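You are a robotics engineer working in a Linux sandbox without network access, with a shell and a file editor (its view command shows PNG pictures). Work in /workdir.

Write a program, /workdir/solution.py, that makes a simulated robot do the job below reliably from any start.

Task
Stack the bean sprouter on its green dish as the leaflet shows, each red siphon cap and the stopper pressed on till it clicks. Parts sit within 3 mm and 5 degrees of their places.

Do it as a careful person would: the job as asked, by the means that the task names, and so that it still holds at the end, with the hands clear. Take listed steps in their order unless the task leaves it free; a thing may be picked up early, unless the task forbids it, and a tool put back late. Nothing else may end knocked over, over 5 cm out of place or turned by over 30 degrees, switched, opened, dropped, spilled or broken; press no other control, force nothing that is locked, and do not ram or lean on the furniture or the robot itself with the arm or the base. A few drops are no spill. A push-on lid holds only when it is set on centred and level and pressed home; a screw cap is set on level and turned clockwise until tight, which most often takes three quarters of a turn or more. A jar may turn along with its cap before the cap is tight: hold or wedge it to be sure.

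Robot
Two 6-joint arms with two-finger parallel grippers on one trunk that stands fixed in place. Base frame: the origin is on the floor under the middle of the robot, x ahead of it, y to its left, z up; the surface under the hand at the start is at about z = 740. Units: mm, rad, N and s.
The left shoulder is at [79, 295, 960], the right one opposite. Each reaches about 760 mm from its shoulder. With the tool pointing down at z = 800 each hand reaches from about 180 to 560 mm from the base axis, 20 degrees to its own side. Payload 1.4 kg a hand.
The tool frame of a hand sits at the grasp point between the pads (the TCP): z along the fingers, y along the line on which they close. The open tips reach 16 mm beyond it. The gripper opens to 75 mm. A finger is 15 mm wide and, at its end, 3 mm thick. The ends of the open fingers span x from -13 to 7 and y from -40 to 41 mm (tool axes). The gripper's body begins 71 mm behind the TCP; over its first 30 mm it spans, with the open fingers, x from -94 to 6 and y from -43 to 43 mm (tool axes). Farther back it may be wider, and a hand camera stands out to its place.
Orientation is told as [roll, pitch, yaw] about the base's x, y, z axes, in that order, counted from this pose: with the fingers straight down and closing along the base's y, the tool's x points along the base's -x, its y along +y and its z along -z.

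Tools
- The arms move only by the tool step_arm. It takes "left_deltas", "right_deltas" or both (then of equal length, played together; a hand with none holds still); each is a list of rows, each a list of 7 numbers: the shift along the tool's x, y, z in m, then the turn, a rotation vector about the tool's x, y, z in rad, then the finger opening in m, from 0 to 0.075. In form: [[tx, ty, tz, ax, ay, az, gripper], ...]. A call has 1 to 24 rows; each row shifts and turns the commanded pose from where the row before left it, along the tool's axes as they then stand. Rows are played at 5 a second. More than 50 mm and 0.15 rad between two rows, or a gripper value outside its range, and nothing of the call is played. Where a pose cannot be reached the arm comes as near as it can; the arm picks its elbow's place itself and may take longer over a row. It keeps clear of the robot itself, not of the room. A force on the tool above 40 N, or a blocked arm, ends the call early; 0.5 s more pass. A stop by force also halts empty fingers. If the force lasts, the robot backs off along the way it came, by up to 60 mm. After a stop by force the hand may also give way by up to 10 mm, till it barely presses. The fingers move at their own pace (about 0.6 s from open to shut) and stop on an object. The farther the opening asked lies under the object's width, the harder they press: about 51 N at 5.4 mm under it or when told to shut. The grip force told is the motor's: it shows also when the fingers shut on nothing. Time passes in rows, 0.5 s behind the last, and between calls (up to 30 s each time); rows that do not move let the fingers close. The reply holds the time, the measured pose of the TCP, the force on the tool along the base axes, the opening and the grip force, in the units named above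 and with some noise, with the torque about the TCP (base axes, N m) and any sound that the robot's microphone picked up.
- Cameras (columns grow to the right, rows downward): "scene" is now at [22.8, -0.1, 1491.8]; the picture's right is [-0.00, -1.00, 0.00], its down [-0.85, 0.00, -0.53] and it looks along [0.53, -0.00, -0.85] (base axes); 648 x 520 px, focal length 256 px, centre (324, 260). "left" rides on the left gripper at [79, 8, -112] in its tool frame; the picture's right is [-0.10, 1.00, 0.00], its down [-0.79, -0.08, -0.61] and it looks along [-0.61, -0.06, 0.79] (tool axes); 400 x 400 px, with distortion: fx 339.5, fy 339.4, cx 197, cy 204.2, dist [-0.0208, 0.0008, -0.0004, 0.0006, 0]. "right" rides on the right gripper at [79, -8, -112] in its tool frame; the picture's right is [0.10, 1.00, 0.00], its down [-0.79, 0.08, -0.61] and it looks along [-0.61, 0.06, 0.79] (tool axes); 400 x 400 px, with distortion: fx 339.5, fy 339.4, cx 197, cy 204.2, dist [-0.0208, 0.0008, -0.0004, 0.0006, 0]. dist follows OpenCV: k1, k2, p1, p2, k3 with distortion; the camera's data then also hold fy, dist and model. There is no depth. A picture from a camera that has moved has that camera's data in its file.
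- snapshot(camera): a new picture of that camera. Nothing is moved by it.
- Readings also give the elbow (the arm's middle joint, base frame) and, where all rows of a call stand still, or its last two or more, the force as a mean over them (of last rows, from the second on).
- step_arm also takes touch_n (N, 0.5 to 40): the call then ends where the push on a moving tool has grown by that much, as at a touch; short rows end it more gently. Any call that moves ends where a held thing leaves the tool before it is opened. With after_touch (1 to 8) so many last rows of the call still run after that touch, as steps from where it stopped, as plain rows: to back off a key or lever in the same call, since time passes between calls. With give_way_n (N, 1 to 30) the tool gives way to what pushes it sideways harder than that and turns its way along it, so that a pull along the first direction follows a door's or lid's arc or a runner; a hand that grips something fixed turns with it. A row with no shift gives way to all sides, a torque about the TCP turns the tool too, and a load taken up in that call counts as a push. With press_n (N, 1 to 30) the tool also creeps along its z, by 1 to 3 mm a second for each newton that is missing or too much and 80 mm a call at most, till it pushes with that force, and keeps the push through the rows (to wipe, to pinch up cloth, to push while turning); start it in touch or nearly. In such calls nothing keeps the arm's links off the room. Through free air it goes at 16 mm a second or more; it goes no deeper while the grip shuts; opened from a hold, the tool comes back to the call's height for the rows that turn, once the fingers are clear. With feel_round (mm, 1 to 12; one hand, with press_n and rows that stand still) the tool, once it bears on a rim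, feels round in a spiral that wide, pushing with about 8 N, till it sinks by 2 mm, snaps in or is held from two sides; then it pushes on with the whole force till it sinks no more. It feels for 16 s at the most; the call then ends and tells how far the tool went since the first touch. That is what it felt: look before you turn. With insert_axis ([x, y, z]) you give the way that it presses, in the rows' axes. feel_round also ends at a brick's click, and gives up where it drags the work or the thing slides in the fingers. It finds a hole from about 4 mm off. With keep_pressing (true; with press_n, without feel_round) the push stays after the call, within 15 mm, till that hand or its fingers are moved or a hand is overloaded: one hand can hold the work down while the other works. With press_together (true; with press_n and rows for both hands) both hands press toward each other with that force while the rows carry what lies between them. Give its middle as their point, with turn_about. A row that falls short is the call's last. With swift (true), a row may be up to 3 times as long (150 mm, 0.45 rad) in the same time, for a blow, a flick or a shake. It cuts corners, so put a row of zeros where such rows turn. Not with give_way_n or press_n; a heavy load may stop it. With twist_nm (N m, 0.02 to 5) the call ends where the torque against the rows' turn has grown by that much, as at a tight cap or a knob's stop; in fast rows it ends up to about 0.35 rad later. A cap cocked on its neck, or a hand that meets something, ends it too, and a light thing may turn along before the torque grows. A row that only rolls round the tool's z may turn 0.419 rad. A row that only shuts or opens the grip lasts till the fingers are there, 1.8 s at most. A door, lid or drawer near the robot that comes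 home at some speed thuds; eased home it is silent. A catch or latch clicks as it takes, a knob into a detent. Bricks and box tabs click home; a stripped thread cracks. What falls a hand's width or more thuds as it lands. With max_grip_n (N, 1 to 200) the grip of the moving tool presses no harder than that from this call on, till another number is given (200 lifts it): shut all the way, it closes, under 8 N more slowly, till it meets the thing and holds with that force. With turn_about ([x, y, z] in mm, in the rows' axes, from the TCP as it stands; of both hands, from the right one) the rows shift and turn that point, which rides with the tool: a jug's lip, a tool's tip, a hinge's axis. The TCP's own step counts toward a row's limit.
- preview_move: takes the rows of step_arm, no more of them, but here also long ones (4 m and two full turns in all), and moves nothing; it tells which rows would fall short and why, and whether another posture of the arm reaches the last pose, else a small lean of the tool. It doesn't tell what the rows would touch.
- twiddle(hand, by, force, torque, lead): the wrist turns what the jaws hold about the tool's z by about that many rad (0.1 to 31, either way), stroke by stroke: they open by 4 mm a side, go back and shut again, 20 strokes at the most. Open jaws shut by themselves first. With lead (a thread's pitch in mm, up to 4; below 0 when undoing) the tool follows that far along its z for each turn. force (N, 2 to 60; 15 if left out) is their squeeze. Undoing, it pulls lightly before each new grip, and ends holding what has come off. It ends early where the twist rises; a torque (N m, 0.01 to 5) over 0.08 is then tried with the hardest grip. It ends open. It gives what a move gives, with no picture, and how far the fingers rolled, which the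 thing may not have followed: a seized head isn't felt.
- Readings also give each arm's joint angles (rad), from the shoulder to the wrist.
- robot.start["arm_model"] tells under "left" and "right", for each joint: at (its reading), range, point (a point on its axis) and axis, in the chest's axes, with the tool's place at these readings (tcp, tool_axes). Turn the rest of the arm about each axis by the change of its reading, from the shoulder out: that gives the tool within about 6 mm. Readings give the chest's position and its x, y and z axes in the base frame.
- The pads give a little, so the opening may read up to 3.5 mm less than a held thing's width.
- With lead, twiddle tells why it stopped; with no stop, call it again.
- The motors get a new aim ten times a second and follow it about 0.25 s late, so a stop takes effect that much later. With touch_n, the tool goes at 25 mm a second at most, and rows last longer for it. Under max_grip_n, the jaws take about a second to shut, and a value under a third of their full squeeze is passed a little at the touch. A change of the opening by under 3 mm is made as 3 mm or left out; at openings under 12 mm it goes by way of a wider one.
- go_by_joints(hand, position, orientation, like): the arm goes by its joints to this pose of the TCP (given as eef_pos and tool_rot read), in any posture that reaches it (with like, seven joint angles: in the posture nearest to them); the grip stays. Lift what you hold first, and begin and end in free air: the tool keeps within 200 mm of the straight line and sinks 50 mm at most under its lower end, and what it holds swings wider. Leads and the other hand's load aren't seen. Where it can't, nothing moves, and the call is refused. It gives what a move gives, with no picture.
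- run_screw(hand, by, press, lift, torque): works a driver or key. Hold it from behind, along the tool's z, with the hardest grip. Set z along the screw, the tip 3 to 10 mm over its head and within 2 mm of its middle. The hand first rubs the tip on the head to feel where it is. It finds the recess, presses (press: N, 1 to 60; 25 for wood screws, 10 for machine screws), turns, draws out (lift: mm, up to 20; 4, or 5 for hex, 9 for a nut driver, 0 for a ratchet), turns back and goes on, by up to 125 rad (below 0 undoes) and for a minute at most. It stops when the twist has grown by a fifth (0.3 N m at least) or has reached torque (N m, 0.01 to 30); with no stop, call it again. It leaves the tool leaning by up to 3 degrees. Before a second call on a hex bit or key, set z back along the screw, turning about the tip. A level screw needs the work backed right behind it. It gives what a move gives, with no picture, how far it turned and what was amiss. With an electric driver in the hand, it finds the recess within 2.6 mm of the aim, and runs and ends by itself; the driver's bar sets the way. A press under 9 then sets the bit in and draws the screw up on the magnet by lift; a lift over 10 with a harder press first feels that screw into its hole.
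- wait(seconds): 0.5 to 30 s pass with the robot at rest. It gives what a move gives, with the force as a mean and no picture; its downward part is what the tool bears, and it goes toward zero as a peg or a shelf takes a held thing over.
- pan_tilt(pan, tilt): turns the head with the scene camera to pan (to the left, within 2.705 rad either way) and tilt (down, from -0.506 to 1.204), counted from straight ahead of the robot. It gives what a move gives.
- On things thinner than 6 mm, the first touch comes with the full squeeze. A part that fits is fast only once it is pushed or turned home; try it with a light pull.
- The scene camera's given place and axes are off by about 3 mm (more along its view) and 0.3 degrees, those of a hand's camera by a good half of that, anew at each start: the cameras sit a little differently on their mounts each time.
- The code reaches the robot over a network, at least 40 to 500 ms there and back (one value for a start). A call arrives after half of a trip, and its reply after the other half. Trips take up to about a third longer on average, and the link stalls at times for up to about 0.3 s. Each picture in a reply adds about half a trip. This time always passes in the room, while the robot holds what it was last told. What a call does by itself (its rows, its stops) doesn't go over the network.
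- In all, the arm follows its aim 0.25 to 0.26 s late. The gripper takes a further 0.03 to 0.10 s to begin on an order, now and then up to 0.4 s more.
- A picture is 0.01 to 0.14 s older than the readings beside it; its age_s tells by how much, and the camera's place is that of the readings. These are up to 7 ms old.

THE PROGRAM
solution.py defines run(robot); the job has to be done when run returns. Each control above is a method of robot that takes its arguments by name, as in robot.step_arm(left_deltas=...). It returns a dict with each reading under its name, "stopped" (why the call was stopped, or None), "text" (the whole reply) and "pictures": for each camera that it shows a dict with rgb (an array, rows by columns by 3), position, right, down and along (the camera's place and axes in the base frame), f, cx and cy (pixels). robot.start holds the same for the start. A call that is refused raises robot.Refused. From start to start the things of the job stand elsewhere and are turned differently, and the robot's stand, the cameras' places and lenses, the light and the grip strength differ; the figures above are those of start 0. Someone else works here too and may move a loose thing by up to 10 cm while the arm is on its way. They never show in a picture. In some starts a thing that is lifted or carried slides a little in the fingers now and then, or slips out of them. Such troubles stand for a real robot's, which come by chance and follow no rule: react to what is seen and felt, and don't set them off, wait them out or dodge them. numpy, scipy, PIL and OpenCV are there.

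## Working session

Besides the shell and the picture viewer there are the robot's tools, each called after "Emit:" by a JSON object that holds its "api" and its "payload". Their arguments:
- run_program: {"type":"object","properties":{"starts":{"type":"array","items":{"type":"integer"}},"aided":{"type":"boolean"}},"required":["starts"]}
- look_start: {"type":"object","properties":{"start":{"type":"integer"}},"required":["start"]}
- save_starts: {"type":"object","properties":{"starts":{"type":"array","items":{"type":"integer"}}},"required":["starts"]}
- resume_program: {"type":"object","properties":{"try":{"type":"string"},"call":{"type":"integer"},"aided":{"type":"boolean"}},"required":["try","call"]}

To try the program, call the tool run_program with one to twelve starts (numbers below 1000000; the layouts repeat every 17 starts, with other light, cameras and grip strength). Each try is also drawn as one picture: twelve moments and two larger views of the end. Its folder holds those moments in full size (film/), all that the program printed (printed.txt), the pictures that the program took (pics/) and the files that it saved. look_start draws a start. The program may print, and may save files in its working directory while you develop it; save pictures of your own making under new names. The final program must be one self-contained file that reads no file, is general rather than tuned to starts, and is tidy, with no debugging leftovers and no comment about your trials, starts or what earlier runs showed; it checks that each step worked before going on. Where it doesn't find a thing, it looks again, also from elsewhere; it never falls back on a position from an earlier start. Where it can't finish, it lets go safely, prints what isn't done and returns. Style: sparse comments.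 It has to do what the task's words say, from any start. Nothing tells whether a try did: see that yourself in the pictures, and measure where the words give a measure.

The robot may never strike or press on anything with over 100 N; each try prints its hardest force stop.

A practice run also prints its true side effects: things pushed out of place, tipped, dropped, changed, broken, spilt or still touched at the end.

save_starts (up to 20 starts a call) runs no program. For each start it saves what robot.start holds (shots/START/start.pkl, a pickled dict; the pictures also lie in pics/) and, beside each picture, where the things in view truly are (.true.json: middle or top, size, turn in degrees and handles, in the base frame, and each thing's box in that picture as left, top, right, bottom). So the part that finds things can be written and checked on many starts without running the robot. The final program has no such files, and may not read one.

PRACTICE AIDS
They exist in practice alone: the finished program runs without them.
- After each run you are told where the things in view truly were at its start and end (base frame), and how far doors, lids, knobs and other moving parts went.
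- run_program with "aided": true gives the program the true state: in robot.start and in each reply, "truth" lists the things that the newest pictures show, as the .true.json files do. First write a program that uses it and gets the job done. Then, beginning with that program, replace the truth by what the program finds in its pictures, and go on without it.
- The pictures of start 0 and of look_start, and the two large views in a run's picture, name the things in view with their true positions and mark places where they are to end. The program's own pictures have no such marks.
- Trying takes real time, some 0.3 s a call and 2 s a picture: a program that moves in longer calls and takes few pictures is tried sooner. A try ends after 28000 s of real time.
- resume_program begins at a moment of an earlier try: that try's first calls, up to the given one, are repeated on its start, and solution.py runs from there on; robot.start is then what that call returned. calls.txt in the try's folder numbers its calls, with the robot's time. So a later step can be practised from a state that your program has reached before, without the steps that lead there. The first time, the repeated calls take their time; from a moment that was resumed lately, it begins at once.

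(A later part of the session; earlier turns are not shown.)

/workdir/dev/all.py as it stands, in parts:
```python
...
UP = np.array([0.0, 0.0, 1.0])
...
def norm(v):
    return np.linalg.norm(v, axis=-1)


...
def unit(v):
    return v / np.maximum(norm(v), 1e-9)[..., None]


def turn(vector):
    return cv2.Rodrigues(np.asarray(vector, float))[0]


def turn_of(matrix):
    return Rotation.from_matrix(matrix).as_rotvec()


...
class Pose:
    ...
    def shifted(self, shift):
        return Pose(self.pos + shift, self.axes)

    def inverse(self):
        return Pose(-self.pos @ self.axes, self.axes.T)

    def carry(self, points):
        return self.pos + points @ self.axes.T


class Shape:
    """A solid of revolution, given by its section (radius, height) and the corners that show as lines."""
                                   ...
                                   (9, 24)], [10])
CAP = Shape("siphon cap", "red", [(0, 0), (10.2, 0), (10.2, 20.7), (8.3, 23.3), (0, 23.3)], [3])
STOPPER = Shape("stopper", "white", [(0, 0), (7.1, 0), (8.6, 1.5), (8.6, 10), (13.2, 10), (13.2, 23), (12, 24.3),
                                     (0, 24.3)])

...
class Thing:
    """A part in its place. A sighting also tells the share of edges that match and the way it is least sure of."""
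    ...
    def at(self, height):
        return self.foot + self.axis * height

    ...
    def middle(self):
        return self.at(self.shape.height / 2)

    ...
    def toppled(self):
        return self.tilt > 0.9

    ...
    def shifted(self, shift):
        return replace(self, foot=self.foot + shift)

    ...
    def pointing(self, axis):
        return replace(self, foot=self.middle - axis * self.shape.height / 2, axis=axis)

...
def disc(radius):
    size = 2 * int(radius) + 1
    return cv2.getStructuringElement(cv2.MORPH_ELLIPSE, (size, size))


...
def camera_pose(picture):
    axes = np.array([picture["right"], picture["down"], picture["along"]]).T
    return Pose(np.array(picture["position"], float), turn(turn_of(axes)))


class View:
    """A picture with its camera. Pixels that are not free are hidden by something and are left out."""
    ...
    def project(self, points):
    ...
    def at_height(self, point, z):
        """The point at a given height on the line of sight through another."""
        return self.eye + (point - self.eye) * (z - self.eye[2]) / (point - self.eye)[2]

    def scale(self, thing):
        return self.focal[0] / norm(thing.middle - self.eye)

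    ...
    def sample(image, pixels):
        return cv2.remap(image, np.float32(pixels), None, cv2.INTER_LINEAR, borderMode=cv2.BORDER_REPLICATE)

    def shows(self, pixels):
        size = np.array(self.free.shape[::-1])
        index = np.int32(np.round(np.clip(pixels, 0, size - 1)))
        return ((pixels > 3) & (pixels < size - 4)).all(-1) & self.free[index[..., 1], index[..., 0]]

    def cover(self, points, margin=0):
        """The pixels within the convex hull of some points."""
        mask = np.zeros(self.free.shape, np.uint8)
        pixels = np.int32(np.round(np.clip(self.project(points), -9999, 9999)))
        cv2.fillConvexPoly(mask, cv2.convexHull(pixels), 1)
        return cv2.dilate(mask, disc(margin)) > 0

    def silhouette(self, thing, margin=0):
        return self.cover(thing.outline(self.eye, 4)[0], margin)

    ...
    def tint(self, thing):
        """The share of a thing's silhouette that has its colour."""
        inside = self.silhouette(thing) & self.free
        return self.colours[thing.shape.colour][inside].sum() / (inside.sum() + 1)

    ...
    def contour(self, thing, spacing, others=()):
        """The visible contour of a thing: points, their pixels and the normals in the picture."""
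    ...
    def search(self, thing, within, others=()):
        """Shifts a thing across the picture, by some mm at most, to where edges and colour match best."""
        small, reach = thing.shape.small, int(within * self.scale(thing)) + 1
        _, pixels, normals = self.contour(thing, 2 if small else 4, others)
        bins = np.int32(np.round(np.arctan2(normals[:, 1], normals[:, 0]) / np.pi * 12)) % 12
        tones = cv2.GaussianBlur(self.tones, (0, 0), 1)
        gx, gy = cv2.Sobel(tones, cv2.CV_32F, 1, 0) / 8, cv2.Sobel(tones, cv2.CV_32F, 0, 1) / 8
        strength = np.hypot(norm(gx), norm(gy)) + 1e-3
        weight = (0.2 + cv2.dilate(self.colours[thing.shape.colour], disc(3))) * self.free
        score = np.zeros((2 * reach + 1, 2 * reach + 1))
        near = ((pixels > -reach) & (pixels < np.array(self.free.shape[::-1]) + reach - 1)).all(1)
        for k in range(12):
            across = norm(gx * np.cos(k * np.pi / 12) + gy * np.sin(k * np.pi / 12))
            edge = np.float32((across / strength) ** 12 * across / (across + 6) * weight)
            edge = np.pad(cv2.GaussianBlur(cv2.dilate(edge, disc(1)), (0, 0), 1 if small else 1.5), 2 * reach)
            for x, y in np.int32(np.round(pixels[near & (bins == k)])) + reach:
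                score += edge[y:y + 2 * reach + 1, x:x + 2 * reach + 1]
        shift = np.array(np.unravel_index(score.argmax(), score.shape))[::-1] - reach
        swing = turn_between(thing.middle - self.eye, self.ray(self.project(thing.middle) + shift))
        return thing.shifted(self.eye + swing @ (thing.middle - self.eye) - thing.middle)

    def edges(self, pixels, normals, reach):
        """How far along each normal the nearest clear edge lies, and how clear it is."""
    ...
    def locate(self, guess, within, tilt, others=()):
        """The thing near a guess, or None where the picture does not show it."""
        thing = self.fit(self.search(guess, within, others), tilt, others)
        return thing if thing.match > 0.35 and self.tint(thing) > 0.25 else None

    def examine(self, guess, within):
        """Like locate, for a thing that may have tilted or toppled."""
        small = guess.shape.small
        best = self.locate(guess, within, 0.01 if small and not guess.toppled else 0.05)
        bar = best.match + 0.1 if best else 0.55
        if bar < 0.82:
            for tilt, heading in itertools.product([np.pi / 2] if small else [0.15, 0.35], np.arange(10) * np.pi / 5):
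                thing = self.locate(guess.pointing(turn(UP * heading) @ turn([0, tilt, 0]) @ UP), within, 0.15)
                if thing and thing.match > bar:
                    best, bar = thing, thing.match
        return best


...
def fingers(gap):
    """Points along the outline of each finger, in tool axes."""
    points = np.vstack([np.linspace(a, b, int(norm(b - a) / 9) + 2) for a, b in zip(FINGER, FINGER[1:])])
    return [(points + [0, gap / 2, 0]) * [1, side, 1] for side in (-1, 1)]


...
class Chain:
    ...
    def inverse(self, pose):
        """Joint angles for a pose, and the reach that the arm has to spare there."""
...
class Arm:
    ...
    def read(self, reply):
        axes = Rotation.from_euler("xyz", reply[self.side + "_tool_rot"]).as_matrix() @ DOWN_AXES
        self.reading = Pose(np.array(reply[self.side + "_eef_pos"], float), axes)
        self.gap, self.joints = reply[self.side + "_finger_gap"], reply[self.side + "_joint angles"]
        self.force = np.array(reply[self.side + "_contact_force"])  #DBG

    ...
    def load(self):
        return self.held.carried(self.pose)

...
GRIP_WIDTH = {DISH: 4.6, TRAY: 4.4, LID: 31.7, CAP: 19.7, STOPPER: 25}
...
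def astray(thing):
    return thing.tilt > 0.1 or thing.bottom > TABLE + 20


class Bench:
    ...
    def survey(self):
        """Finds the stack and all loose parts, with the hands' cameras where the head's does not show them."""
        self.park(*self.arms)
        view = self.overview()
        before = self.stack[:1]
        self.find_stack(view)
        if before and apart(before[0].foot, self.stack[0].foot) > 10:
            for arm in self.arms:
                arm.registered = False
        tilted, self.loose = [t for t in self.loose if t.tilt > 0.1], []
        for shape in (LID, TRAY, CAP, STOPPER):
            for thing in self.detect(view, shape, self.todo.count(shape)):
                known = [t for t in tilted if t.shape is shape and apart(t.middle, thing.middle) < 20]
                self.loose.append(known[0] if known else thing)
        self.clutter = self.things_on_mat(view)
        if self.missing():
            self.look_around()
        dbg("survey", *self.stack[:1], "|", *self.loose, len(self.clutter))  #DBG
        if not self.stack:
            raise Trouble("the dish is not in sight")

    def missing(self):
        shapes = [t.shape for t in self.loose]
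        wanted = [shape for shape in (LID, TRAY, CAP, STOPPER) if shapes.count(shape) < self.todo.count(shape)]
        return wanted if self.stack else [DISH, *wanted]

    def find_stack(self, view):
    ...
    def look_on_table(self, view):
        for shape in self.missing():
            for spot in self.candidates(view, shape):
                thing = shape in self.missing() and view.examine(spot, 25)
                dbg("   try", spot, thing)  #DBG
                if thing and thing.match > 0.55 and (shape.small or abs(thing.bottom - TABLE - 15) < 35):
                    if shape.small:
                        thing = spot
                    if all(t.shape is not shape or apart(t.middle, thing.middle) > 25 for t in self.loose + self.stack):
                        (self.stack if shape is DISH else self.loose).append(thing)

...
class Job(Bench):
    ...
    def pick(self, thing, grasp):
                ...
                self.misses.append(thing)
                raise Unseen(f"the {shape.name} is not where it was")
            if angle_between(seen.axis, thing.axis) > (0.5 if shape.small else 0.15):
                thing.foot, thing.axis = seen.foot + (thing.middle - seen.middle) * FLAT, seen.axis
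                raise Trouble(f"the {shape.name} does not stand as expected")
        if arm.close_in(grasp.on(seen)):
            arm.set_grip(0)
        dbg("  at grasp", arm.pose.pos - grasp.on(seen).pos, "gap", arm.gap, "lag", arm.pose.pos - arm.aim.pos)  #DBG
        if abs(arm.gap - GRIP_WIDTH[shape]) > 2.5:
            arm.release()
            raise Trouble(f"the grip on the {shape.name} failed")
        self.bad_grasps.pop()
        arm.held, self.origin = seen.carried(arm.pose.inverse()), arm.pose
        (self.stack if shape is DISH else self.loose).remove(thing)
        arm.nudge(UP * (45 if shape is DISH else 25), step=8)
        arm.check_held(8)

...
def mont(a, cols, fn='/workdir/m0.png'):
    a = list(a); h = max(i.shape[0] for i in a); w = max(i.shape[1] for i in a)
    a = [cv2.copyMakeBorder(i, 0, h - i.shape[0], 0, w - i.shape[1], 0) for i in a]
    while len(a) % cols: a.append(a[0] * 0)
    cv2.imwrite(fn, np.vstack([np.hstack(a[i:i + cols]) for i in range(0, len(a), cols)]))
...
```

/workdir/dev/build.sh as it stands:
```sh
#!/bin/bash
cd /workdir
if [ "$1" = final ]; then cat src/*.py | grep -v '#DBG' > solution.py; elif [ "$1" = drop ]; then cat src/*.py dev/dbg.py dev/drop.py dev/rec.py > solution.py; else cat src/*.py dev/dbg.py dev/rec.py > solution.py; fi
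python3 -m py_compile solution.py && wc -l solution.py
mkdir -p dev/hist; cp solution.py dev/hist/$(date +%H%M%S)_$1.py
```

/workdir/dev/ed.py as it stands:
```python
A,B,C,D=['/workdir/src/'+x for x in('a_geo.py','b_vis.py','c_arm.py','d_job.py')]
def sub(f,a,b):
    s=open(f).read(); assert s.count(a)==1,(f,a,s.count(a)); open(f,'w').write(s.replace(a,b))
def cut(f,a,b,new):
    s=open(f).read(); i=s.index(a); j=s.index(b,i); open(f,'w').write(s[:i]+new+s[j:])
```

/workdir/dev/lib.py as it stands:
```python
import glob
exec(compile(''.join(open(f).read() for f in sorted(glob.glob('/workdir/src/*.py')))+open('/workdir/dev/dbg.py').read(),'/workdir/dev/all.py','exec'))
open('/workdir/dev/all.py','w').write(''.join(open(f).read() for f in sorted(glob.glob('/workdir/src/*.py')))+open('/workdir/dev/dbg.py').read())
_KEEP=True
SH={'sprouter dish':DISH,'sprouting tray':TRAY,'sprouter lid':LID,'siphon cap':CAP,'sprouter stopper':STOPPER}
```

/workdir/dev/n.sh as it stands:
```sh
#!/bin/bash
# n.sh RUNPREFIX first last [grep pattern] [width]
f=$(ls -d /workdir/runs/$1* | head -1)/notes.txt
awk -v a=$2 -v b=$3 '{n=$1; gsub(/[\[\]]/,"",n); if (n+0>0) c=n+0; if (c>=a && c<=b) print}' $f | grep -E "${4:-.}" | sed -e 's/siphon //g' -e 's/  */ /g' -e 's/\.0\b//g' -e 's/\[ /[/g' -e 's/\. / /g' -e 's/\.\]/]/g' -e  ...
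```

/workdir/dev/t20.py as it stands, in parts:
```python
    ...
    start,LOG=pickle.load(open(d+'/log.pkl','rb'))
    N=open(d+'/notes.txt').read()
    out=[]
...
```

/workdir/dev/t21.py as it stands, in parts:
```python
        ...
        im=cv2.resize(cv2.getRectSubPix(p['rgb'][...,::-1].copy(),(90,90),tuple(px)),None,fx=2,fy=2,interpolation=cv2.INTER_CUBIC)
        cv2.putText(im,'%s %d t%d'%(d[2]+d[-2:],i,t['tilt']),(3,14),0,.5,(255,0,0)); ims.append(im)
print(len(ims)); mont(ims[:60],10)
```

View /workdir/m0.png

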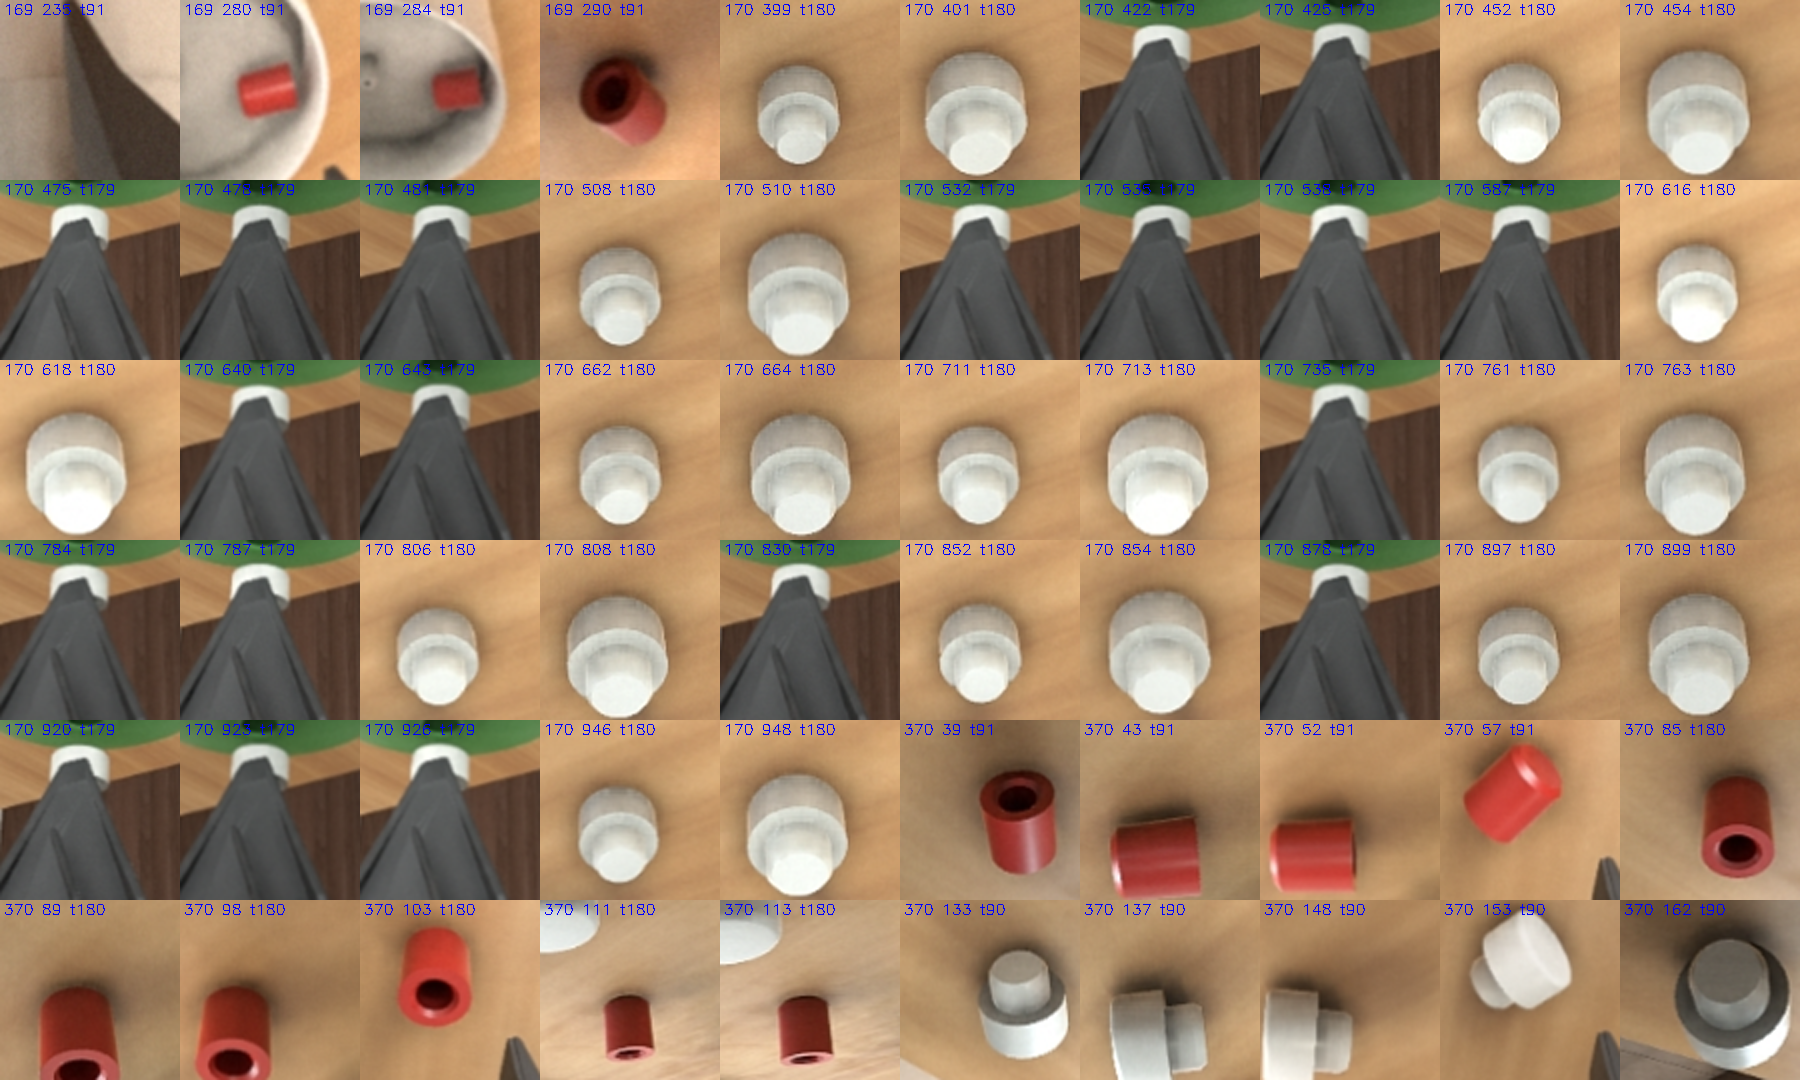

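```bash
cd /workdir/dev && cat > t22.py <<'E'
"""all hypotheses on the close-ups -> hyp.pkl"""
from lib import *
import lib,pickle,collections,time,sys
lib._KEEP=False
data=pickle.load(open('odd.pkl','rb'))
def masked(p,side,gap):
    v=View(p,camera_pose(p))
    v.free[int(v.centre[1] + 0.29 * v.focal[1]):] = False
    sg=1 if side=='left' else -1
    mount=Pose(np.array([79,8*sg,-112.]),turn(turn_of(np.array([[-.1*sg,1,0],[-.79,-.08*sg,-.61],[-.61,-.06*sg,.79]]).T)))
    cam=camera_pose(p); back=mount.inverse(); tool=Pose(cam.carry(back.pos),cam.axes@back.axes)
    for f in fingers(gap): v.free&=~v.cover(tool.carry(f),9)
    return v
CAP2=Shape("siphon cap","red",[(6.7, 0), (10.2, 0), (10.2, 20.7), (8.3, 23.3), (0, 23.3), (0, 19), (5.2, 19), (5.2, 1.5)],[1,3,7])
ST2=Shape("stopper","white",STOPPER.section,eval(sys.argv[1]) if len(sys.argv)>1 else [1,4])
if __name__=='__main__':
    rng=np.random.default_rng(0); out=[]; t0=time.time()
    for d,i,side,p,t,op,px in data:
        if t['centre'][2]>900: continue
        v=masked(p,side,op); sh=CAP2 if 'cap' in t['name'] else ST2
        g=Thing(sh,np.array(t['centre'])-UP*12+rng.normal(size=3)*[4,4,0])
        axes=[UP,-UP]+[turn(UP*a)[0] for a in np.arange(12)*np.pi/6]
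        res=[]
        for a in axes:
            th=v.locate(g.pointing(a),30,0.02 if a[2] else 0.15)
            res.append(th and (th.foot,th.axis,th.match,v.shows(v.contour(th,1.5)[1]).sum(),v.tint(th),th.middle-t['centre']))
        out.append((d,i,side,t,norm(np.array(t['centre'])-p['position']),res))
    pickle.dump(out,open('hyp.pkl','wb')); print(len(out),time.time()-t0)
E
cat > t23.py <<'E'
import pickle,numpy as np,sys,collections
np.set_printoptions(precision=2,suppress=True,linewidth=200)
out=pickle.load(open('hyp.pkl','rb')); c=float(sys.argv[1])
C=collections.Counter(); L=collections.defaultdict(list); UM=collections.defaultdict(list)
for d,i,side,t,dist,res in out:
    s=np.array([(r[2]-c)*r[3] if r else -1 for r in res]); k=s.argmax()
    true=round(t['tilt']/90)
    if s[k]<0: C[(t['name'],true,'none')]+=1; continue
    got=round(np.degrees(np.arccos(res[k][1][2]))/90)
    C[(t['name'],true,got)]+=1
    UM[(t['name'],true)].append(res[0][2] if res[0] else 0)
    if got!=true or (true==0 and k): print(d,i,t['name'][-3:],true,got,'%d'%dist,'m',np.array([r[2] if r else 0 for r in (res[0],res[1],res[k])]),'s',s[[0,1,k]],'ax',res[k][1],res[k][5])
    elif true==1: L[(d,t['name'][-3:],t['centre'][0])].append('%d:%d'%(i,np.degrees(np.arctan2(res[k][1][1],res[k][1][0]))))
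for k in sorted(C,key=str): print(k,C[k])
for k in L: print(k,*L[k])
for k in UM: print(k,np.percentile(UM[k],[0,10,50,90,100]))
E
python3 t22.py && python3 t23.py 0.5
```

```text
220 542.2655167579651
021_start69 100 cap 0 2 222 m [0.86 0.85 0.85] s [50.78 58.   58.  ] ax [-0.  0. -1.] [ 6.06  1.54 -1.12]
021_start69 102 cap 0 2 185 m [0.85 0.81 0.81] s [59.5 63.  63. ] ax [-0.    0.01 -1.  ] [ 4.43  0.81 -1.49]
021_start69 130 cap 0 2 218 m [0.89 0.85 0.85] s [54.5 58.  58. ] ax [-0.01  0.   -1.  ] [ 1.65 11.38 -2.02]
021_start69 132 cap 0 2 181 m [0.9  0.84 0.84] s [68. 69. 69.] ax [-0.  0. -1.] [ 0.83  9.92 -1.95]
021_start69 235 cap 0 2 182 m [0.85 0.81 0.81] s [59.   63.12 63.12] ax [-0.02 -0.   -1.  ] [ 3.33 -4.61 -1.83]
021_start69 237 cap 0 2 174 m [0.83 0.79 0.79] s [57.  61.5 61.5] ax [-0.01 -0.01 -1.  ] [ 3.1  -3.81 -1.35]
021_start69 259 cap 0 2 183 m [0.82 0.8  0.8 ] s [54.  60.5 60.5] ax [-0.02 -0.01 -1.  ] [ 4.92 -3.08 -1.82]
021_start69 261 cap 0 2 175 m [0.81 0.78 0.78] s [53.  59.5 59.5] ax [-0.01 -0.02 -1.  ] [ 5.14 -2.89 -2.05]
021_start70 97 cap 0 2 221 m [0.9  0.86 0.86] s [56.5 59.5 59.5] ax [ 0.01  0.02 -1.  ] [ 6.42 -7.12  1.51]
021_start70 99 cap 0 2 185 m [0.85 0.82 0.82] s [58.5  64.36 64.36] ax [ 0.01  0.02 -1.  ] [ 5.34 -5.37  1.18]
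021_start70 191 cap 0 2 187 m [0.88 0.83 0.83] s [64.5 67.  67. ] ax [-0.    0.02 -1.  ] [ 4.34 -2.71  1.05]
021_start71 81 cap 0 2 187 m [0.87 0.82 0.82] s [62.5 65.  65. ] ax [-0.01 -0.03 -1.  ] [ -9.6  -19.24   4.33]
021_start71 210 cap 0 2 184 m [0.83 0.83 0.83] s [54.  65.5 65.5] ax [ 0.05 -0.03 -1.  ] [  4.17 -10.36   6.39]
023_start74 153 cap 2 0 252 m [1.   0.94 1.  ] s [24.5 22.5 24.5] ax [-0.01 -0.    1.  ] [-1.23  2.78 -3.1 ]
('siphon cap', 0, 0) 34
('siphon cap', 0, 2) 13
('siphon cap', 1, 'none') 3
('siphon cap', 1, 1) 41
('siphon cap', 2, 'none') 2
('siphon cap', 2, 0) 1
('siphon cap', 2, 2) 49
('sprouter stopper', 0, 0) 12
('sprouter stopper', 1, 1) 23
('sprouter stopper', 2, 2) 42
('021_start69', 'cap', 481.0) 280:-110 284:-114 328:-110 440:-111
('021_start69', 'cap', 557.0) 290:-68 338:-68 386:-67
('023_start70', 'cap', 396.0) 39:-128 41:-129 43:-128 45:-128 47:-131 52:-128 55:-125 57:-126 59:-126 64:-128 66:-128
('023_start70', 'per', 337.0) 133:-132 135:-133 137:-132 139:-133 141:-132 143:-132 148:-128 151:-129 153:-129 155:-128 160:-132 162:-132
('023_start74', 'cap', 394.0) 42:131 45:126 47:126 49:127 54:129 56:-52 58:129 60:129 62:129 67:129 69:129
('023_start74', 'per', 379.0) 140:-127 142:-127 144:-128 146:-127 148:-127 153:-126 156:-125 158:-126 160:-126 165:-127 167:-127
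('023_start81', 'cap', 347.0) 40:134 42:138 44:134 46:134 48:136 53:131 55:131 57:134 59:131 61:132 66:132 68:132
('siphon cap', 0) [0.72 0.83 0.9  0.95 0.99]
('sprouter stopper', 0) [0.93 0.96 0.97 0.99 1.  ]
('siphon cap', 1) [0.   0.   0.46 0.64 0.7 ]
('sprouter stopper', 2) [0.7  0.76 0.79 0.91 0.96]
('siphon cap', 2) [0.63 0.67 0.79 0.86 1.  ]
('sprouter stopper', 1) [0.39 0.49 0.56 0.67 0.7 ]
```

```bash
cd /workdir/dev && cat > t24.py <<'E'
import pickle,numpy as np,collections
np.set_printoptions(precision=2,suppress=True,linewidth=200)
out=pickle.load(open('hyp.pkl','rb'))
D=collections.defaultdict(list)
for d,i,side,t,dist,res in out:
    if dist>260: continue
    m=np.array([r[2] if r else 0 for r in res]); true=round(t['tilt']/90)
    if m.max()==0: continue
    D[(t['name'][-3:],true)].append([m[0],m[1],m[2:].max(),m[1]-m[0],m[2:].max()-m[:2].max()])
for k in sorted(D):
    print(k,len(D[k]))
    for n,c in zip(['up','down','lie','down-up','lie-best'],np.array(D[k]).T): print('   ',n,np.percentile(c,[0,5,25,50,75,95,100]))
E
python3 t24.py
```

```text
('cap', 0) 47
    up [0.72 0.81 0.86 0.9  0.93 0.98 0.99]
    down [0.48 0.6  0.75 0.79 0.83 0.85 0.86]
    lie [0.55 0.59 0.65 0.69 0.73 0.76 0.79]
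    down-up [-0.45 -0.33 -0.16 -0.08 -0.05 -0.02  0.  ]
    lie-best [-0.41 -0.38 -0.25 -0.19 -0.16 -0.11 -0.09]
('cap', 1) 37
    up [0.   0.   0.4  0.47 0.56 0.65 0.7 ]
    down [0.   0.   0.39 0.45 0.49 0.55 0.63]
    lie [0.85 0.89 0.94 0.96 0.99 1.   1.  ]
    down-up [-0.43 -0.36 -0.1  -0.04  0.    0.4   0.45]
    lie-best [0.24 0.3  0.37 0.47 0.55 0.68 0.94]
('cap', 2) 48
    up [0.63 0.64 0.74 0.79 0.84 0.88 1.  ]
    down [0.84 0.86 0.92 0.94 0.96 0.98 0.98]
    lie [0.5  0.53 0.65 0.68 0.7  0.75 0.77]
    down-up [-0.06  0.01  0.11  0.14  0.19  0.3   0.32]
    lie-best [-0.45 -0.39 -0.3  -0.27 -0.22 -0.14 -0.08]
('per', 0) 12
    up [0.93 0.94 0.96 0.97 0.98 1.   1.  ]
    down [0.55 0.57 0.61 0.63 0.65 0.68 0.71]
    lie [0.45 0.47 0.63 0.69 0.77 0.87 0.94]
    down-up [-0.41 -0.39 -0.36 -0.35 -0.34 -0.29 -0.26]
    lie-best [-0.55 -0.51 -0.35 -0.28 -0.2  -0.09 -0.04]
('per', 1) 23
    up [0.39 0.47 0.52 0.56 0.63 0.68 0.7 ]
    down [0.36 0.37 0.41 0.43 0.47 0.49 0.49]
    lie [0.9  0.92 0.94 0.95 0.99 1.   1.  ]
    down-up [-0.23 -0.22 -0.19 -0.13 -0.1  -0.03  0.03]
    lie-best [0.23 0.26 0.34 0.41 0.45 0.49 0.53]
('per', 2) 42
    up [0.7  0.73 0.77 0.79 0.86 0.92 0.96]
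    down [0.73 0.81 0.88 0.9  0.93 0.94 0.95]
    lie [0.56 0.6  0.69 0.74 0.77 0.81 0.84]
    down-up [-0.18 -0.11  0.04  0.11  0.15  0.17  0.22]
    lie-best [-0.37 -0.34 -0.23 -0.18 -0.14 -0.09 -0.06]
```

```bash
cd /workdir && grep -H "!!" runs/02[1-5]*/notes.txt | grep -v "heard: snap" | sed -e 's/runs\///' -e 's/\/notes.txt//' | cut -c1-260 | head -30; cat dev/calls.py
```

```text
021_start69:[25]    !! ['stopped in row 7 (right hand): the held thing left the tool; the commanded pose is now the measured one'] t=73.3
021_start69:[112]    !! ['heard: thud'] t=243.6
021_start70:[304]    !! ['heard: thud'] t=563.7
021_start70:[393]    !! ['heard: thud'] t=721.8
021_start71:[88]    !! ['heard: thud'] t=171.1
021_start71:[183]    !! ['heard: thud'] t=335.4
021_start73:[172]    !! ['heard: thud'] t=285.7
023_start81:[128]    !! ["left hand out of reach, approached as far as the arm can: row 23 (row 23: the arm would meet the robot's body; short by 4.0 mm and 0.035 rad)"] t=368.6
025_start99:[420]    !! ['stopped in row 5 (right hand): the held thing left the tool; the commanded pose is now the measured one'] t=888.5
import glob,pickle,sys,numpy as np
np.set_printoptions(precision=2,suppress=True,linewidth=200)
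d=glob.glob('/workdir/runs/'+sys.argv[1]+'*')[0]
start,LOG=pickle.load(open(d+'/log.pkl','rb'))
for i in range(int(sys.argv[2])-1,int(sys.argv[3])):
    n,kw,r=LOG[i]
    if n=='snapshot': print(i+1,'snap',kw['camera']); continue
    sides=[k.split('_')[0] for k in kw if k.endswith('deltas')] if len(sys.argv)<5 else ['left','right']
    for s in sides: print(i+1,s,len(list(kw.values())[0]),r[s+'_eef_pos'],np.array(r[s+'_tool_rot']),'F',np.round(r[s+'_contact_force']),'q',np.array(r[s+'_joint angles'])[[0,1,3,4,5,6]])
```

```bash
cd /workdir && python3 dev/calls.py 023_start81 126 129; dev/n.sh 023_start81 112 130; cat dev/x3.py | head -50; cd dev; python3 - <<'E'
import pickle
p=pickle.load(open('/workdir/runs/017_start23/probe.pkl','rb'))
print(type(p),len(p),p[0])
E
cat x2.py
```

```text
126 left 5 [578.0, -19.0, 794.1] [-0.04 -0.61 -0.52] F [ 4. -2. -1.] q [0.55 1.14 0.89 0.5  1.55 0.02]
127 snap left
128 left 24 [278.3, 26.9, 798.8] [ 0.04  0.55 -2.34] F [ 1. -1. -1.] q [ 1.23  0.76  1.75  0.85  2.08 -1.06]
[112] ODD cap [342, 5, 751] z740 t180
[112] survey dish [474.5 46.4 740] m0.98 | lid [363.5 -156.5 740] m0.92 tray [371.4 243.7 740] m0.99 tray [558.8 257.1 740] m0.96 tray [570.2 -179.7 740] m0.90 cap [312 140 740] m0.84 cap [340 6 740] m0.83 cap [614 96 74
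[112] PICK stopper [586 -18 740] m0.97 left [0 35 -85.9] 65.42
[115] seen stopper [582.3 -18.2 741.1] tilt[-0.1 -0.1] m0.98 stopper 586 -18 740 t0
[117] seen stopper [582.2 -17.4 741.7] tilt[-0.1 -0.2] m0.98 stopper 586 -18 740 t0
[125] at grasp [1 -0.1 0.5] gap 24.30 lag [3.2 2 1.2]
[127] held stopper [15.7 -1.5 31.1] tilt[-33 -0.2] m0.88 moved 1.39 0.29 24.30
[127] PUT stopper [271.5 48.3 760.7] tilt[39.9 36.2] m0.88
[128] !! ["left hand out of reach, approached as far as the arm can: row 23 (row 23: the arm would meet the robot's body; short by 4 mm and 0.035 rad)"] t=368.6
[128] TROUBLE the left arm stopped: out of reach

def run(robot):
    job = Job(robot); job.survey()
    for a in job.arms: job.register(a)
    View.examine = lambda self, guess, within: self.locate(guess, within, 0.03)
    def views(t):
        for arm in job.arms:
            arm.opening = 44
            for twist, pitch in ((-90, 20), (-45, -15), (0, 30), (0, -20), (45, 10), (90, -10)):
                g = Grasp(arm, arm.heading(t.foot) + np.radians(twist), np.radians(pitch), 0, 0)
                hover = g.on(Thing(t.shape, t.middle * FLAT + UP * TABLE)).shifted(turn(UP * g.yaw) @ [-20, 0, 55])
                if arm.slack(hover) > 5 and clearance(arm.body(hover, 44), job.columns()) > 12:
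                    arm.travel(hover, job.columns()); arm.look(); dbg('VIEW', t.shape.name, twist, pitch)
            job.park(arm)
    for shape in (CAP, STOPPER):
        try:
            job.survey()
            t = min((t for t in job.loose if t.shape is shape), key=lambda t: apart(t.foot, np.array([430, 0, 0])))
            places = job.free_places(55, job.columns(t)); places = places[np.argsort(apart(places, np.array([400, 0, 0])))][::5]
            place = places[0]
            flipped = t.pointing(-UP)
            g = min((x for x in ((job.best_grasp(flipped, p, job.obstacles(t)), p) for p in places[:6]) if x[0]), key=lambda x: x[0].cost); g, place = g
            job.pick(t, g); arm = g.arm
            arm.held = arm.held.pointing(-arm.held.axis)
            end = placing(arm, arm.held, place, g.spin); lying = arm.held.carried(end)
            job.put_down(arm, end)
            job.survey(); t = min(job.loose, key=lambda t: apart(t.foot, place)); views(t)
            job.loose.remove(t); t = t.pointing(unit(lying.axis * FLAT)); job.loose.append(t)
            dbg('moved', job.move(t, iter(places), 6))
            place = job.loose[-1].foot
            job.survey(); t = min(job.loose, key=lambda t: apart(t.foot, place)); views(t)
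        except Trouble as e: dbg('TROUBLE', e)
<class 'list'> 500 (array([351.02272059, -24.63863605, 769.83364574]), array([[-0.49335167,  0.74482277,  0.44926961],
       [ 0.55069727,  0.66726235, -0.50149125],
       [-0.6733028 ,  0.        , -0.73936685]]), 'every row is in reach')

def run(robot):
    job = Job(robot); job.survey()
    L, R = job.arms
    for a in job.arms: job.register(a)
    R.opening = 44
    R.travel(Pose(np.array([400., -30, 900]), leaning(0.7, 0.0)), job.columns())
    out = []
    for pitch, up in ((0.85, 90), (0.5, 60)):
        L.travel(viewpoint(L, np.array([420., -10, 900 + up]), 350, leaning(0.7 - np.pi / 2, pitch)), job.columns())
        v = L.look(); im = cv2.resize(v.rgb[..., ::-1].copy(), None, fx=2.2, fy=2.2, interpolation=cv2.INTER_CUBIC)
        im = np.uint8(255 * (im / 255.) ** 0.6)
        for p in v.project(R.pose.carry(hand_points(44))): cv2.circle(im, tuple(np.int32(p * 2.2)), 2, (0, 255, 255), -1)
        out.append(im)
    cv2.imwrite('side.png', np.hstack(out))Traceback (most recent call last):
  File "/workdir/dev/calls.py", line 6, in <module>
    n,kw,r=LOG[i]
           ~~~^^^
IndexError: list index out of range
```

```bash
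cd /workdir && cp -r src dev/src_v3 && PYTHONPATH=dev python3 - <<'E'
from ed import *
sub(A,'''CAP = Shape("siphon cap", "red", [(0, 0), (10.2, 0), (10.2, 20.7), (8.3, 23.3), (0, 23.3)], [3])''',
'''CAP = Shape("siphon cap", "red", [(6.7, 0), (10.2, 0), (10.2, 20.7), (8.3, 23.3), (0, 23.3), (0, 19), (5.2, 19),
                                  (5.2, 1.5)], [1, 3, 7])''')
sub(A,'''                                     (0, 24.3)])''','''                                     (0, 24.3)], [1, 4])''')
cut(B,'''        small, reach = thing.shape.small, int(within''','''        shift = np.array(np.unravel''','''        small, reach = thing.shape.small, int(within * self.scale(thing)) + 1
        _, pixels, normals = self.contour(thing, 2 if small else 4, others)
        near = (abs(pixels - self.centre) < self.centre + reach).all(1)
        if not near.any():
            return thing
        pixels, normals = np.int32(np.round(pixels[near])), normals[near]
        bins = np.int32(np.round(np.arctan2(normals[:, 1], normals[:, 0]) / np.pi * 12)) % 12
        window = np.dstack(np.meshgrid(*map(np.arange, pixels.min(0) - reach, pixels.max(0) + reach + 1)))
        tones = cv2.GaussianBlur(self.sample(self.tones, window), (0, 0), 1)
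        gx, gy = cv2.Sobel(tones, cv2.CV_32F, 1, 0) / 8, cv2.Sobel(tones, cv2.CV_32F, 0, 1) / 8
        strength = np.hypot(norm(gx), norm(gy)) + 1e-3
        weight = (0.2 + cv2.dilate(self.sample(self.colours[thing.shape.colour], window), disc(3))) * self.shows(window)
        score = np.zeros((2 * reach + 1, 2 * reach + 1))
        for k in range(12):
            across = norm(gx * np.cos(k * np.pi / 12) + gy * np.sin(k * np.pi / 12))
            edge = np.float32((across / strength) ** 12 * across / (across + 6) * weight)
            edge = cv2.GaussianBlur(cv2.dilate(edge, disc(1)), (0, 0), 1 if small else 1.5)
            for x, y in pixels[bins == k] - pixels.min(0):
                score += edge[y:y + 2 * reach + 1, x:x + 2 * reach + 1]
''')
E
cd dev && cat > t25.py <<'E'
from t22 import *
np.set_printoptions(precision=2,suppress=True)
out=pickle.load(open('hyp.pkl','rb')); P={(d,i,tuple(t['centre'])):(p,op) for d,i,side,p,t,op,px in data}
R=[]
for d,i,side,t,dist,res in out:
    if 'cap' not in t['name']: continue
    true=round(t['tilt']/90); c=[r for r in ([res[0]],res[2:],[res[1]])[true] if r]
    if not c: continue
    r=max(c,key=lambda r:(r[2]-.5)*r[3]); th=Thing(CAP,r[0],r[1]); p,op=P[d,i,tuple(t['centre'])]; v=masked(p,side,op)
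    facing=th.axis@unit(v.eye-th.middle); end=th.at(th.shape.height*(facing>0))
    light=v.sample(v.tones,v.project(end)[None,None])[0,0,0]/np.median(v.tones[v.silhouette(th),0])
    R.append((facing,light,dist,true))
R=np.array(R); R=R[R[:,0].argsort()]
for a,b in zip([-1,-.7,-.5,-.35,-.2,0,.2,.35,.5,.7],[-.7,-.5,-.35,-.2,0,.2,.35,.5,.7,1]):
    s=R[(R[:,0]>a)&(R[:,0]<=b),1]
    if len(s): print(a,b,len(s),np.percentile(s,[0,10,50,90,100]))
E
python3 t25.py
```

```text
-1 -0.7 39 [0.1  0.15 0.2  0.27 0.45]
-0.7 -0.5 18 [0.13 0.18 0.3  0.4  1.03]
-0.5 -0.35 5 [0.33 0.34 0.49 0.59 0.66]
-0.35 -0.2 3 [0.38 0.45 0.73 0.83 0.86]
-0.2 0 13 [0.8  0.81 1.03 1.27 1.3 ]
0 0.2 3 [0.75 0.79 0.94 1.   1.01]
0.2 0.35 2 [0.69 0.72 0.87 1.02 1.06]
0.35 0.5 9 [0.56 0.93 1.26 1.4  1.63]
0.5 0.7 24 [0.62 1.02 1.13 1.31 1.36]
0.7 1 22 [0.52 0.92 1.08 1.18 1.24]
```

```bash
cd /workdir && PYTHONPATH=dev python3 - <<'E'
from ed import *
s=open(B).read(); i=s.index('    def examine(self')
open(B,'w').write(s[:i]+'''    def support(self, thing):
        """How much of the picture speaks for a sighting. The open end of a cap has to look dark."""
        if thing.shape is CAP and thing.axis @ unit(self.eye - thing.foot) < -0.2:
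            mouth = self.sample(self.tones, self.project(thing.foot)[None, None])[0, 0, 0]
            if mouth > 0.8 * np.median(self.tones[self.silhouette(thing), 0]):
                return -np.inf
        return (thing.match - 0.5) * self.shows(self.contour(thing, 1.5)[1]).sum()

    def examine(self, guess, within):
        """Like locate, for a thing that may have tilted or toppled."""
        headings = [turn(UP * angle)[0] for angle in np.arange(12) * np.pi / 6]
        if guess.shape.small:
            found = [self.locate(guess.pointing(axis), within, 0.01) for axis in (UP, -UP)]
            bar, axes = 0.7, headings
        else:
            found = [self.locate(guess, within, 0.05)]
            bar = found[0].match + 0.1 if found[0] else 0.55
            axes = [unit(UP + heading * lean) for heading in headings for lean in (0.15, 0.37) if bar < 0.82]
        tilted = [self.locate(guess.pointing(axis), within, 0.15) for axis in axes]
        found += [thing for thing in tilted if thing and thing.match > bar]
        return max(filter(None, found), key=self.support, default=None)

''')
sub(D,'''                    if shape.small:
                        thing = spot
''','''                    if shape.small:
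                        thing = thing.shifted(view.at_height(thing.middle, spot.middle[2]) - thing.middle)
''')
sub(D,"if abs(arm.gap - GRIP_WIDTH[shape]) > 2.5:","if abs(arm.gap - GRIP_WIDTH[shape]) > 3.5:")
E
cd dev && cat > t26.py <<'E'
from t22 import *
np.set_printoptions(precision=2,suppress=True)
rng=np.random.default_rng(0); C=collections.Counter(); L=collections.defaultdict(list); t0=time.time()
for d,i,side,p,t,op,px in data:
    if t['centre'][2]>900: continue
    v=masked(p,side,op); g=Thing(SH[t['name']],np.array(t['centre'])-UP*12+rng.normal(size=3)*[4,4,0])
    th=v.examine(g,30); true=round(t['tilt']/90); got=th and round(np.degrees(th.tilt)/90)
    C[t['name'],true,got]+=1
    if got!=true: print(d,i,true,got,th and th.match,px)
    elif true==1: L[(d,t['name'][-3:],t['centre'][0])].append('%d:%d'%(i,np.degrees(np.arctan2(th.axis[1],th.axis[0]))))
for k in sorted(C,key=str): print(k,C[k])
for k in L: print(k,*L[k])
print(time.time()-t0)
E
python3 t26.py
```

```text
021_start69 235 1 None None [258.6  202.35]
021_start69 237 1 None None [263.67 221.59]
021_start69 259 1 None None [191.17 209.66]
021_start71 208 0 1 0.7464788732394366 [193.32  86.46]
023_start70 91 2 0 0.8271604938271605 [218.77 106.22]
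023_start70 113 2 0 0.8080808080808081 [234.18  99.45]
023_start70 135 2 None None [274.12 167.23]
023_start70 139 2 0 0.8666666666666667 [251.95 222.62]
023_start70 143 2 None None [156.62 197.8 ]
023_start74 153 2 0 1.0 [138.71 158.01]
023_start81 109 2 0 0.8461538461538461 [184.67 168.18]
('siphon cap', 0, 0) 46
('siphon cap', 0, 1) 1
('siphon cap', 1, 1) 41
('siphon cap', 1, None) 3
('siphon cap', 2, 0) 5
('siphon cap', 2, 2) 45
('siphon cap', 2, None) 2
('sprouter stopper', 0, 0) 12
('sprouter stopper', 1, 1) 23
('sprouter stopper', 2, 2) 42
('021_start69', 'cap', 481.0) 280:-110 284:-114 328:-110 440:-111
('021_start69', 'cap', 557.0) 290:-68 338:-68 386:-67
('023_start70', 'cap', 396.0) 39:-128 41:-129 43:-128 45:-128 47:-131 52:-128 55:-125 57:-126 59:-126 64:-128 66:-128
('023_start70', 'per', 337.0) 133:-132 135:-133 137:-132 139:-133 141:-132 143:-132 148:-128 151:-129 153:-129 155:-128 160:-132 162:-132
('023_start74', 'cap', 394.0) 42:131 45:126 47:126 49:127 54:129 56:-52 58:129 60:129 62:129 67:129 69:129
('023_start74', 'per', 379.0) 140:-127 142:-127 144:-128 146:-127 148:-127 153:-126 156:-125 158:-126 160:-126 165:-127 167:-127
('023_start81', 'cap', 347.0) 40:134 42:138 44:134 46:134 48:136 53:131 55:131 57:134 59:131 61:132 66:132 68:132
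160.40400552749634
```

```bash
cd /workdir/dev && cat > t27.py <<'E'
from t22 import *
np.set_printoptions(precision=2,suppress=True)
ims=[]
for d,i,side,p,t,op,px in data:
    if (d[2]+d[-2:],i) not in [('171',208),('370',91),('370',113),('370',139),('374',153),('381',109),('374',56)] or 'cap' not in t['name']: continue
    v=masked(p,side,op); g=Thing(SH[t['name']],np.array(t['centre'])-UP*12)
    o=[]
    for a in (UP,-UP):
        th=v.locate(g.pointing(a),30,0.01)
        if th: o.append((th.match,v.support(th),th.axis@unit(v.eye-th.foot),v.sample(v.tones, v.project(th.foot)[None, None])[0, 0, 0]/np.median(v.tones[v.silhouette(th), 0])))
    th=v.examine(g,30); print(d,i,np.array(o).ravel(),th.match,v.support(th))
    im=cv2.resize(cv2.getRectSubPix(p['rgb'][...,::-1].copy(),(90,90),tuple(px)),None,fx=3,fy=3,interpolation=cv2.INTER_CUBIC)
    cv2.putText(im,'%s %d t%d'%(d[2]+d[-2:],i,t['tilt']),(3,14),0,.5,(255,0,0)); ims.append(im)
mont(ims,7)
E
python3 t27.py
```

```text
021_start71 208 [ 0.72 30.5   0.69  0.84  0.63  -inf -0.63  1.15] 0.7571428571428571 36.0
023_start70 91 [ 0.82 51.82  0.82  0.93  0.78 51.5  -0.78  0.21] 0.8198757763975155 51.81987577639752
023_start70 113 [ 0.79 28.5   0.28  0.75  0.89  -inf -0.21  0.85] 0.7878787878787878 28.499999999999996
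023_start70 139 [ 0.87 27.5   0.9   1.18  0.75 20.5  -0.88  0.25] 0.8666666666666667 27.500000000000004
023_start74 56 [ 0.4   -inf -0.95  0.97] 0.8819875776397516 61.5
023_start74 153 [ 1.   24.5   0.69  0.91  0.92  -inf -0.64  1.05] 0.7192982456140351 25.0
023_start81 109 [ 0.84 57.16  0.91  0.98  0.78 49.5  -0.89  0.16] 0.8402366863905325 57.15976331360946
```

View /workdir/m0.png

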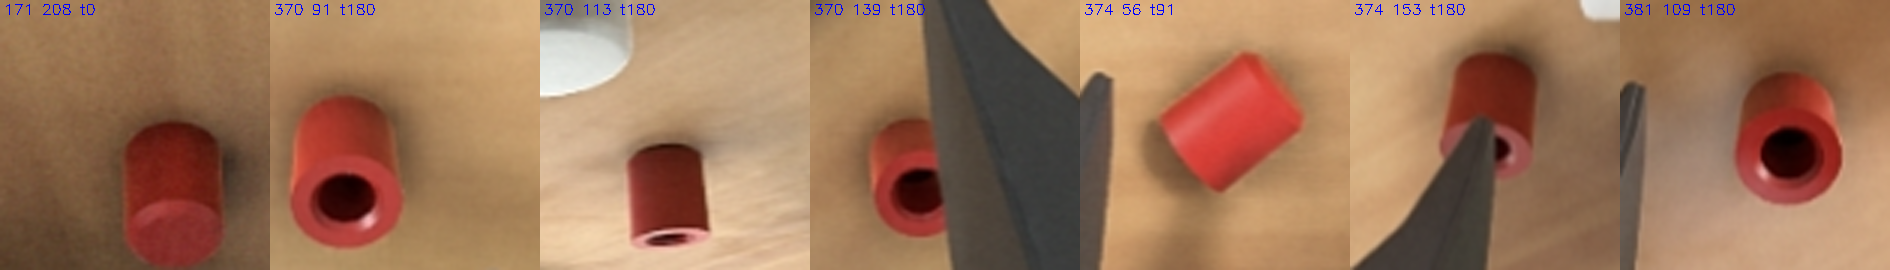

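```bash
cd /workdir && PYTHONPATH=dev python3 - <<'E'
from ed import *
s=open(B).read(); i=s.index('    def support(self')
open(B,'w').write(s[:i]+'''    def support(self, thing):
        """How much of the picture speaks for a sighting. Of a cap's ends, just the open one looks dark."""
        facing = thing.axis @ unit(self.eye - thing.middle)
        if thing.shape is CAP and abs(facing) > 0.25:
            end = self.project(thing.at(CAP.height * (facing > 0)))
            light = self.sample(self.tones, end[None, None])[0, 0, 0] / np.median(self.tones[self.silhouette(thing), 0])
            if light < 0.45 if facing > 0 else light > 0.8:
                return -np.inf
        return (thing.match - 0.5) * self.shows(self.contour(thing, 1.5)[1]).sum()

    def examine(self, guess, within):
        """Like locate, for a thing that may have tilted or toppled."""
        headings = [turn(UP * angle)[0] for angle in np.arange(12) * np.pi / 6]
        if guess.shape.small:
            found, axes = [self.locate(guess.pointing(axis), within, 0.01) for axis in (UP, -UP)], headings
        else:
            found = [self.locate(guess, within, 0.05)]
            axes = [unit(UP + heading * lean) for heading in headings for lean in (0.15, 0.37)]
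        bar = max((thing.match + 0.12 for thing in found if thing), default=0.55)
        if bar < 0.88:
            tilted = [self.locate(guess.pointing(axis), within, 0.15) for axis in axes]
            found += [thing for thing in tilted if thing and thing.match > bar]
        return max(filter(None, found), key=self.support, default=None)

''')
sub(D,'''        before = self.stack[:1]
        self.find_stack(view)
''','''        before = self.stack[:1]
        at_large = self.missing() + [t.shape for t in self.loose if astray(t)]
        if len(self.stack) < 2 or all(shape.small for shape in at_large):
            self.find_stack(view)
''')
E
cd dev && python3 t26.py | head -20; cd .. && dev/build.sh drop
```

```text
021_start69 235 1 None None [258.6  202.35]
021_start69 237 1 None None [263.67 221.59]
021_start69 259 1 None None [191.17 209.66]
023_start70 135 2 None None [274.12 167.23]
023_start70 143 2 None None [156.62 197.8 ]
023_start74 153 2 0 1.0 [138.71 158.01]
('siphon cap', 0, 0) 47
('siphon cap', 1, 1) 41
('siphon cap', 1, None) 3
('siphon cap', 2, 0) 1
('siphon cap', 2, 2) 49
('siphon cap', 2, None) 2
('sprouter stopper', 0, 0) 12
('sprouter stopper', 1, 1) 23
('sprouter stopper', 2, 2) 42
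('021_start69', 'cap', 481.0) 280:-110 284:-114 328:-110 440:-111
('021_start69', 'cap', 557.0) 290:-68 338:-68 386:-67
('023_start70', 'cap', 396.0) 39:-128 41:-129 43:-128 45:-128 47:-131 52:-128 55:-125 57:-126 59:-126 64:-128 66:-128
('023_start70', 'per', 337.0) 133:-132 135:-133 137:-132 139:-133 141:-132 143:-132 148:-128 151:-129 153:-129 155:-128 160:-132 162:-132
('023_start74', 'cap', 394.0) 42:131 45:126 47:126 49:127 54:129 56:-52 58:129 60:129 62:129 67:129 69:129
1423 solution.py
```

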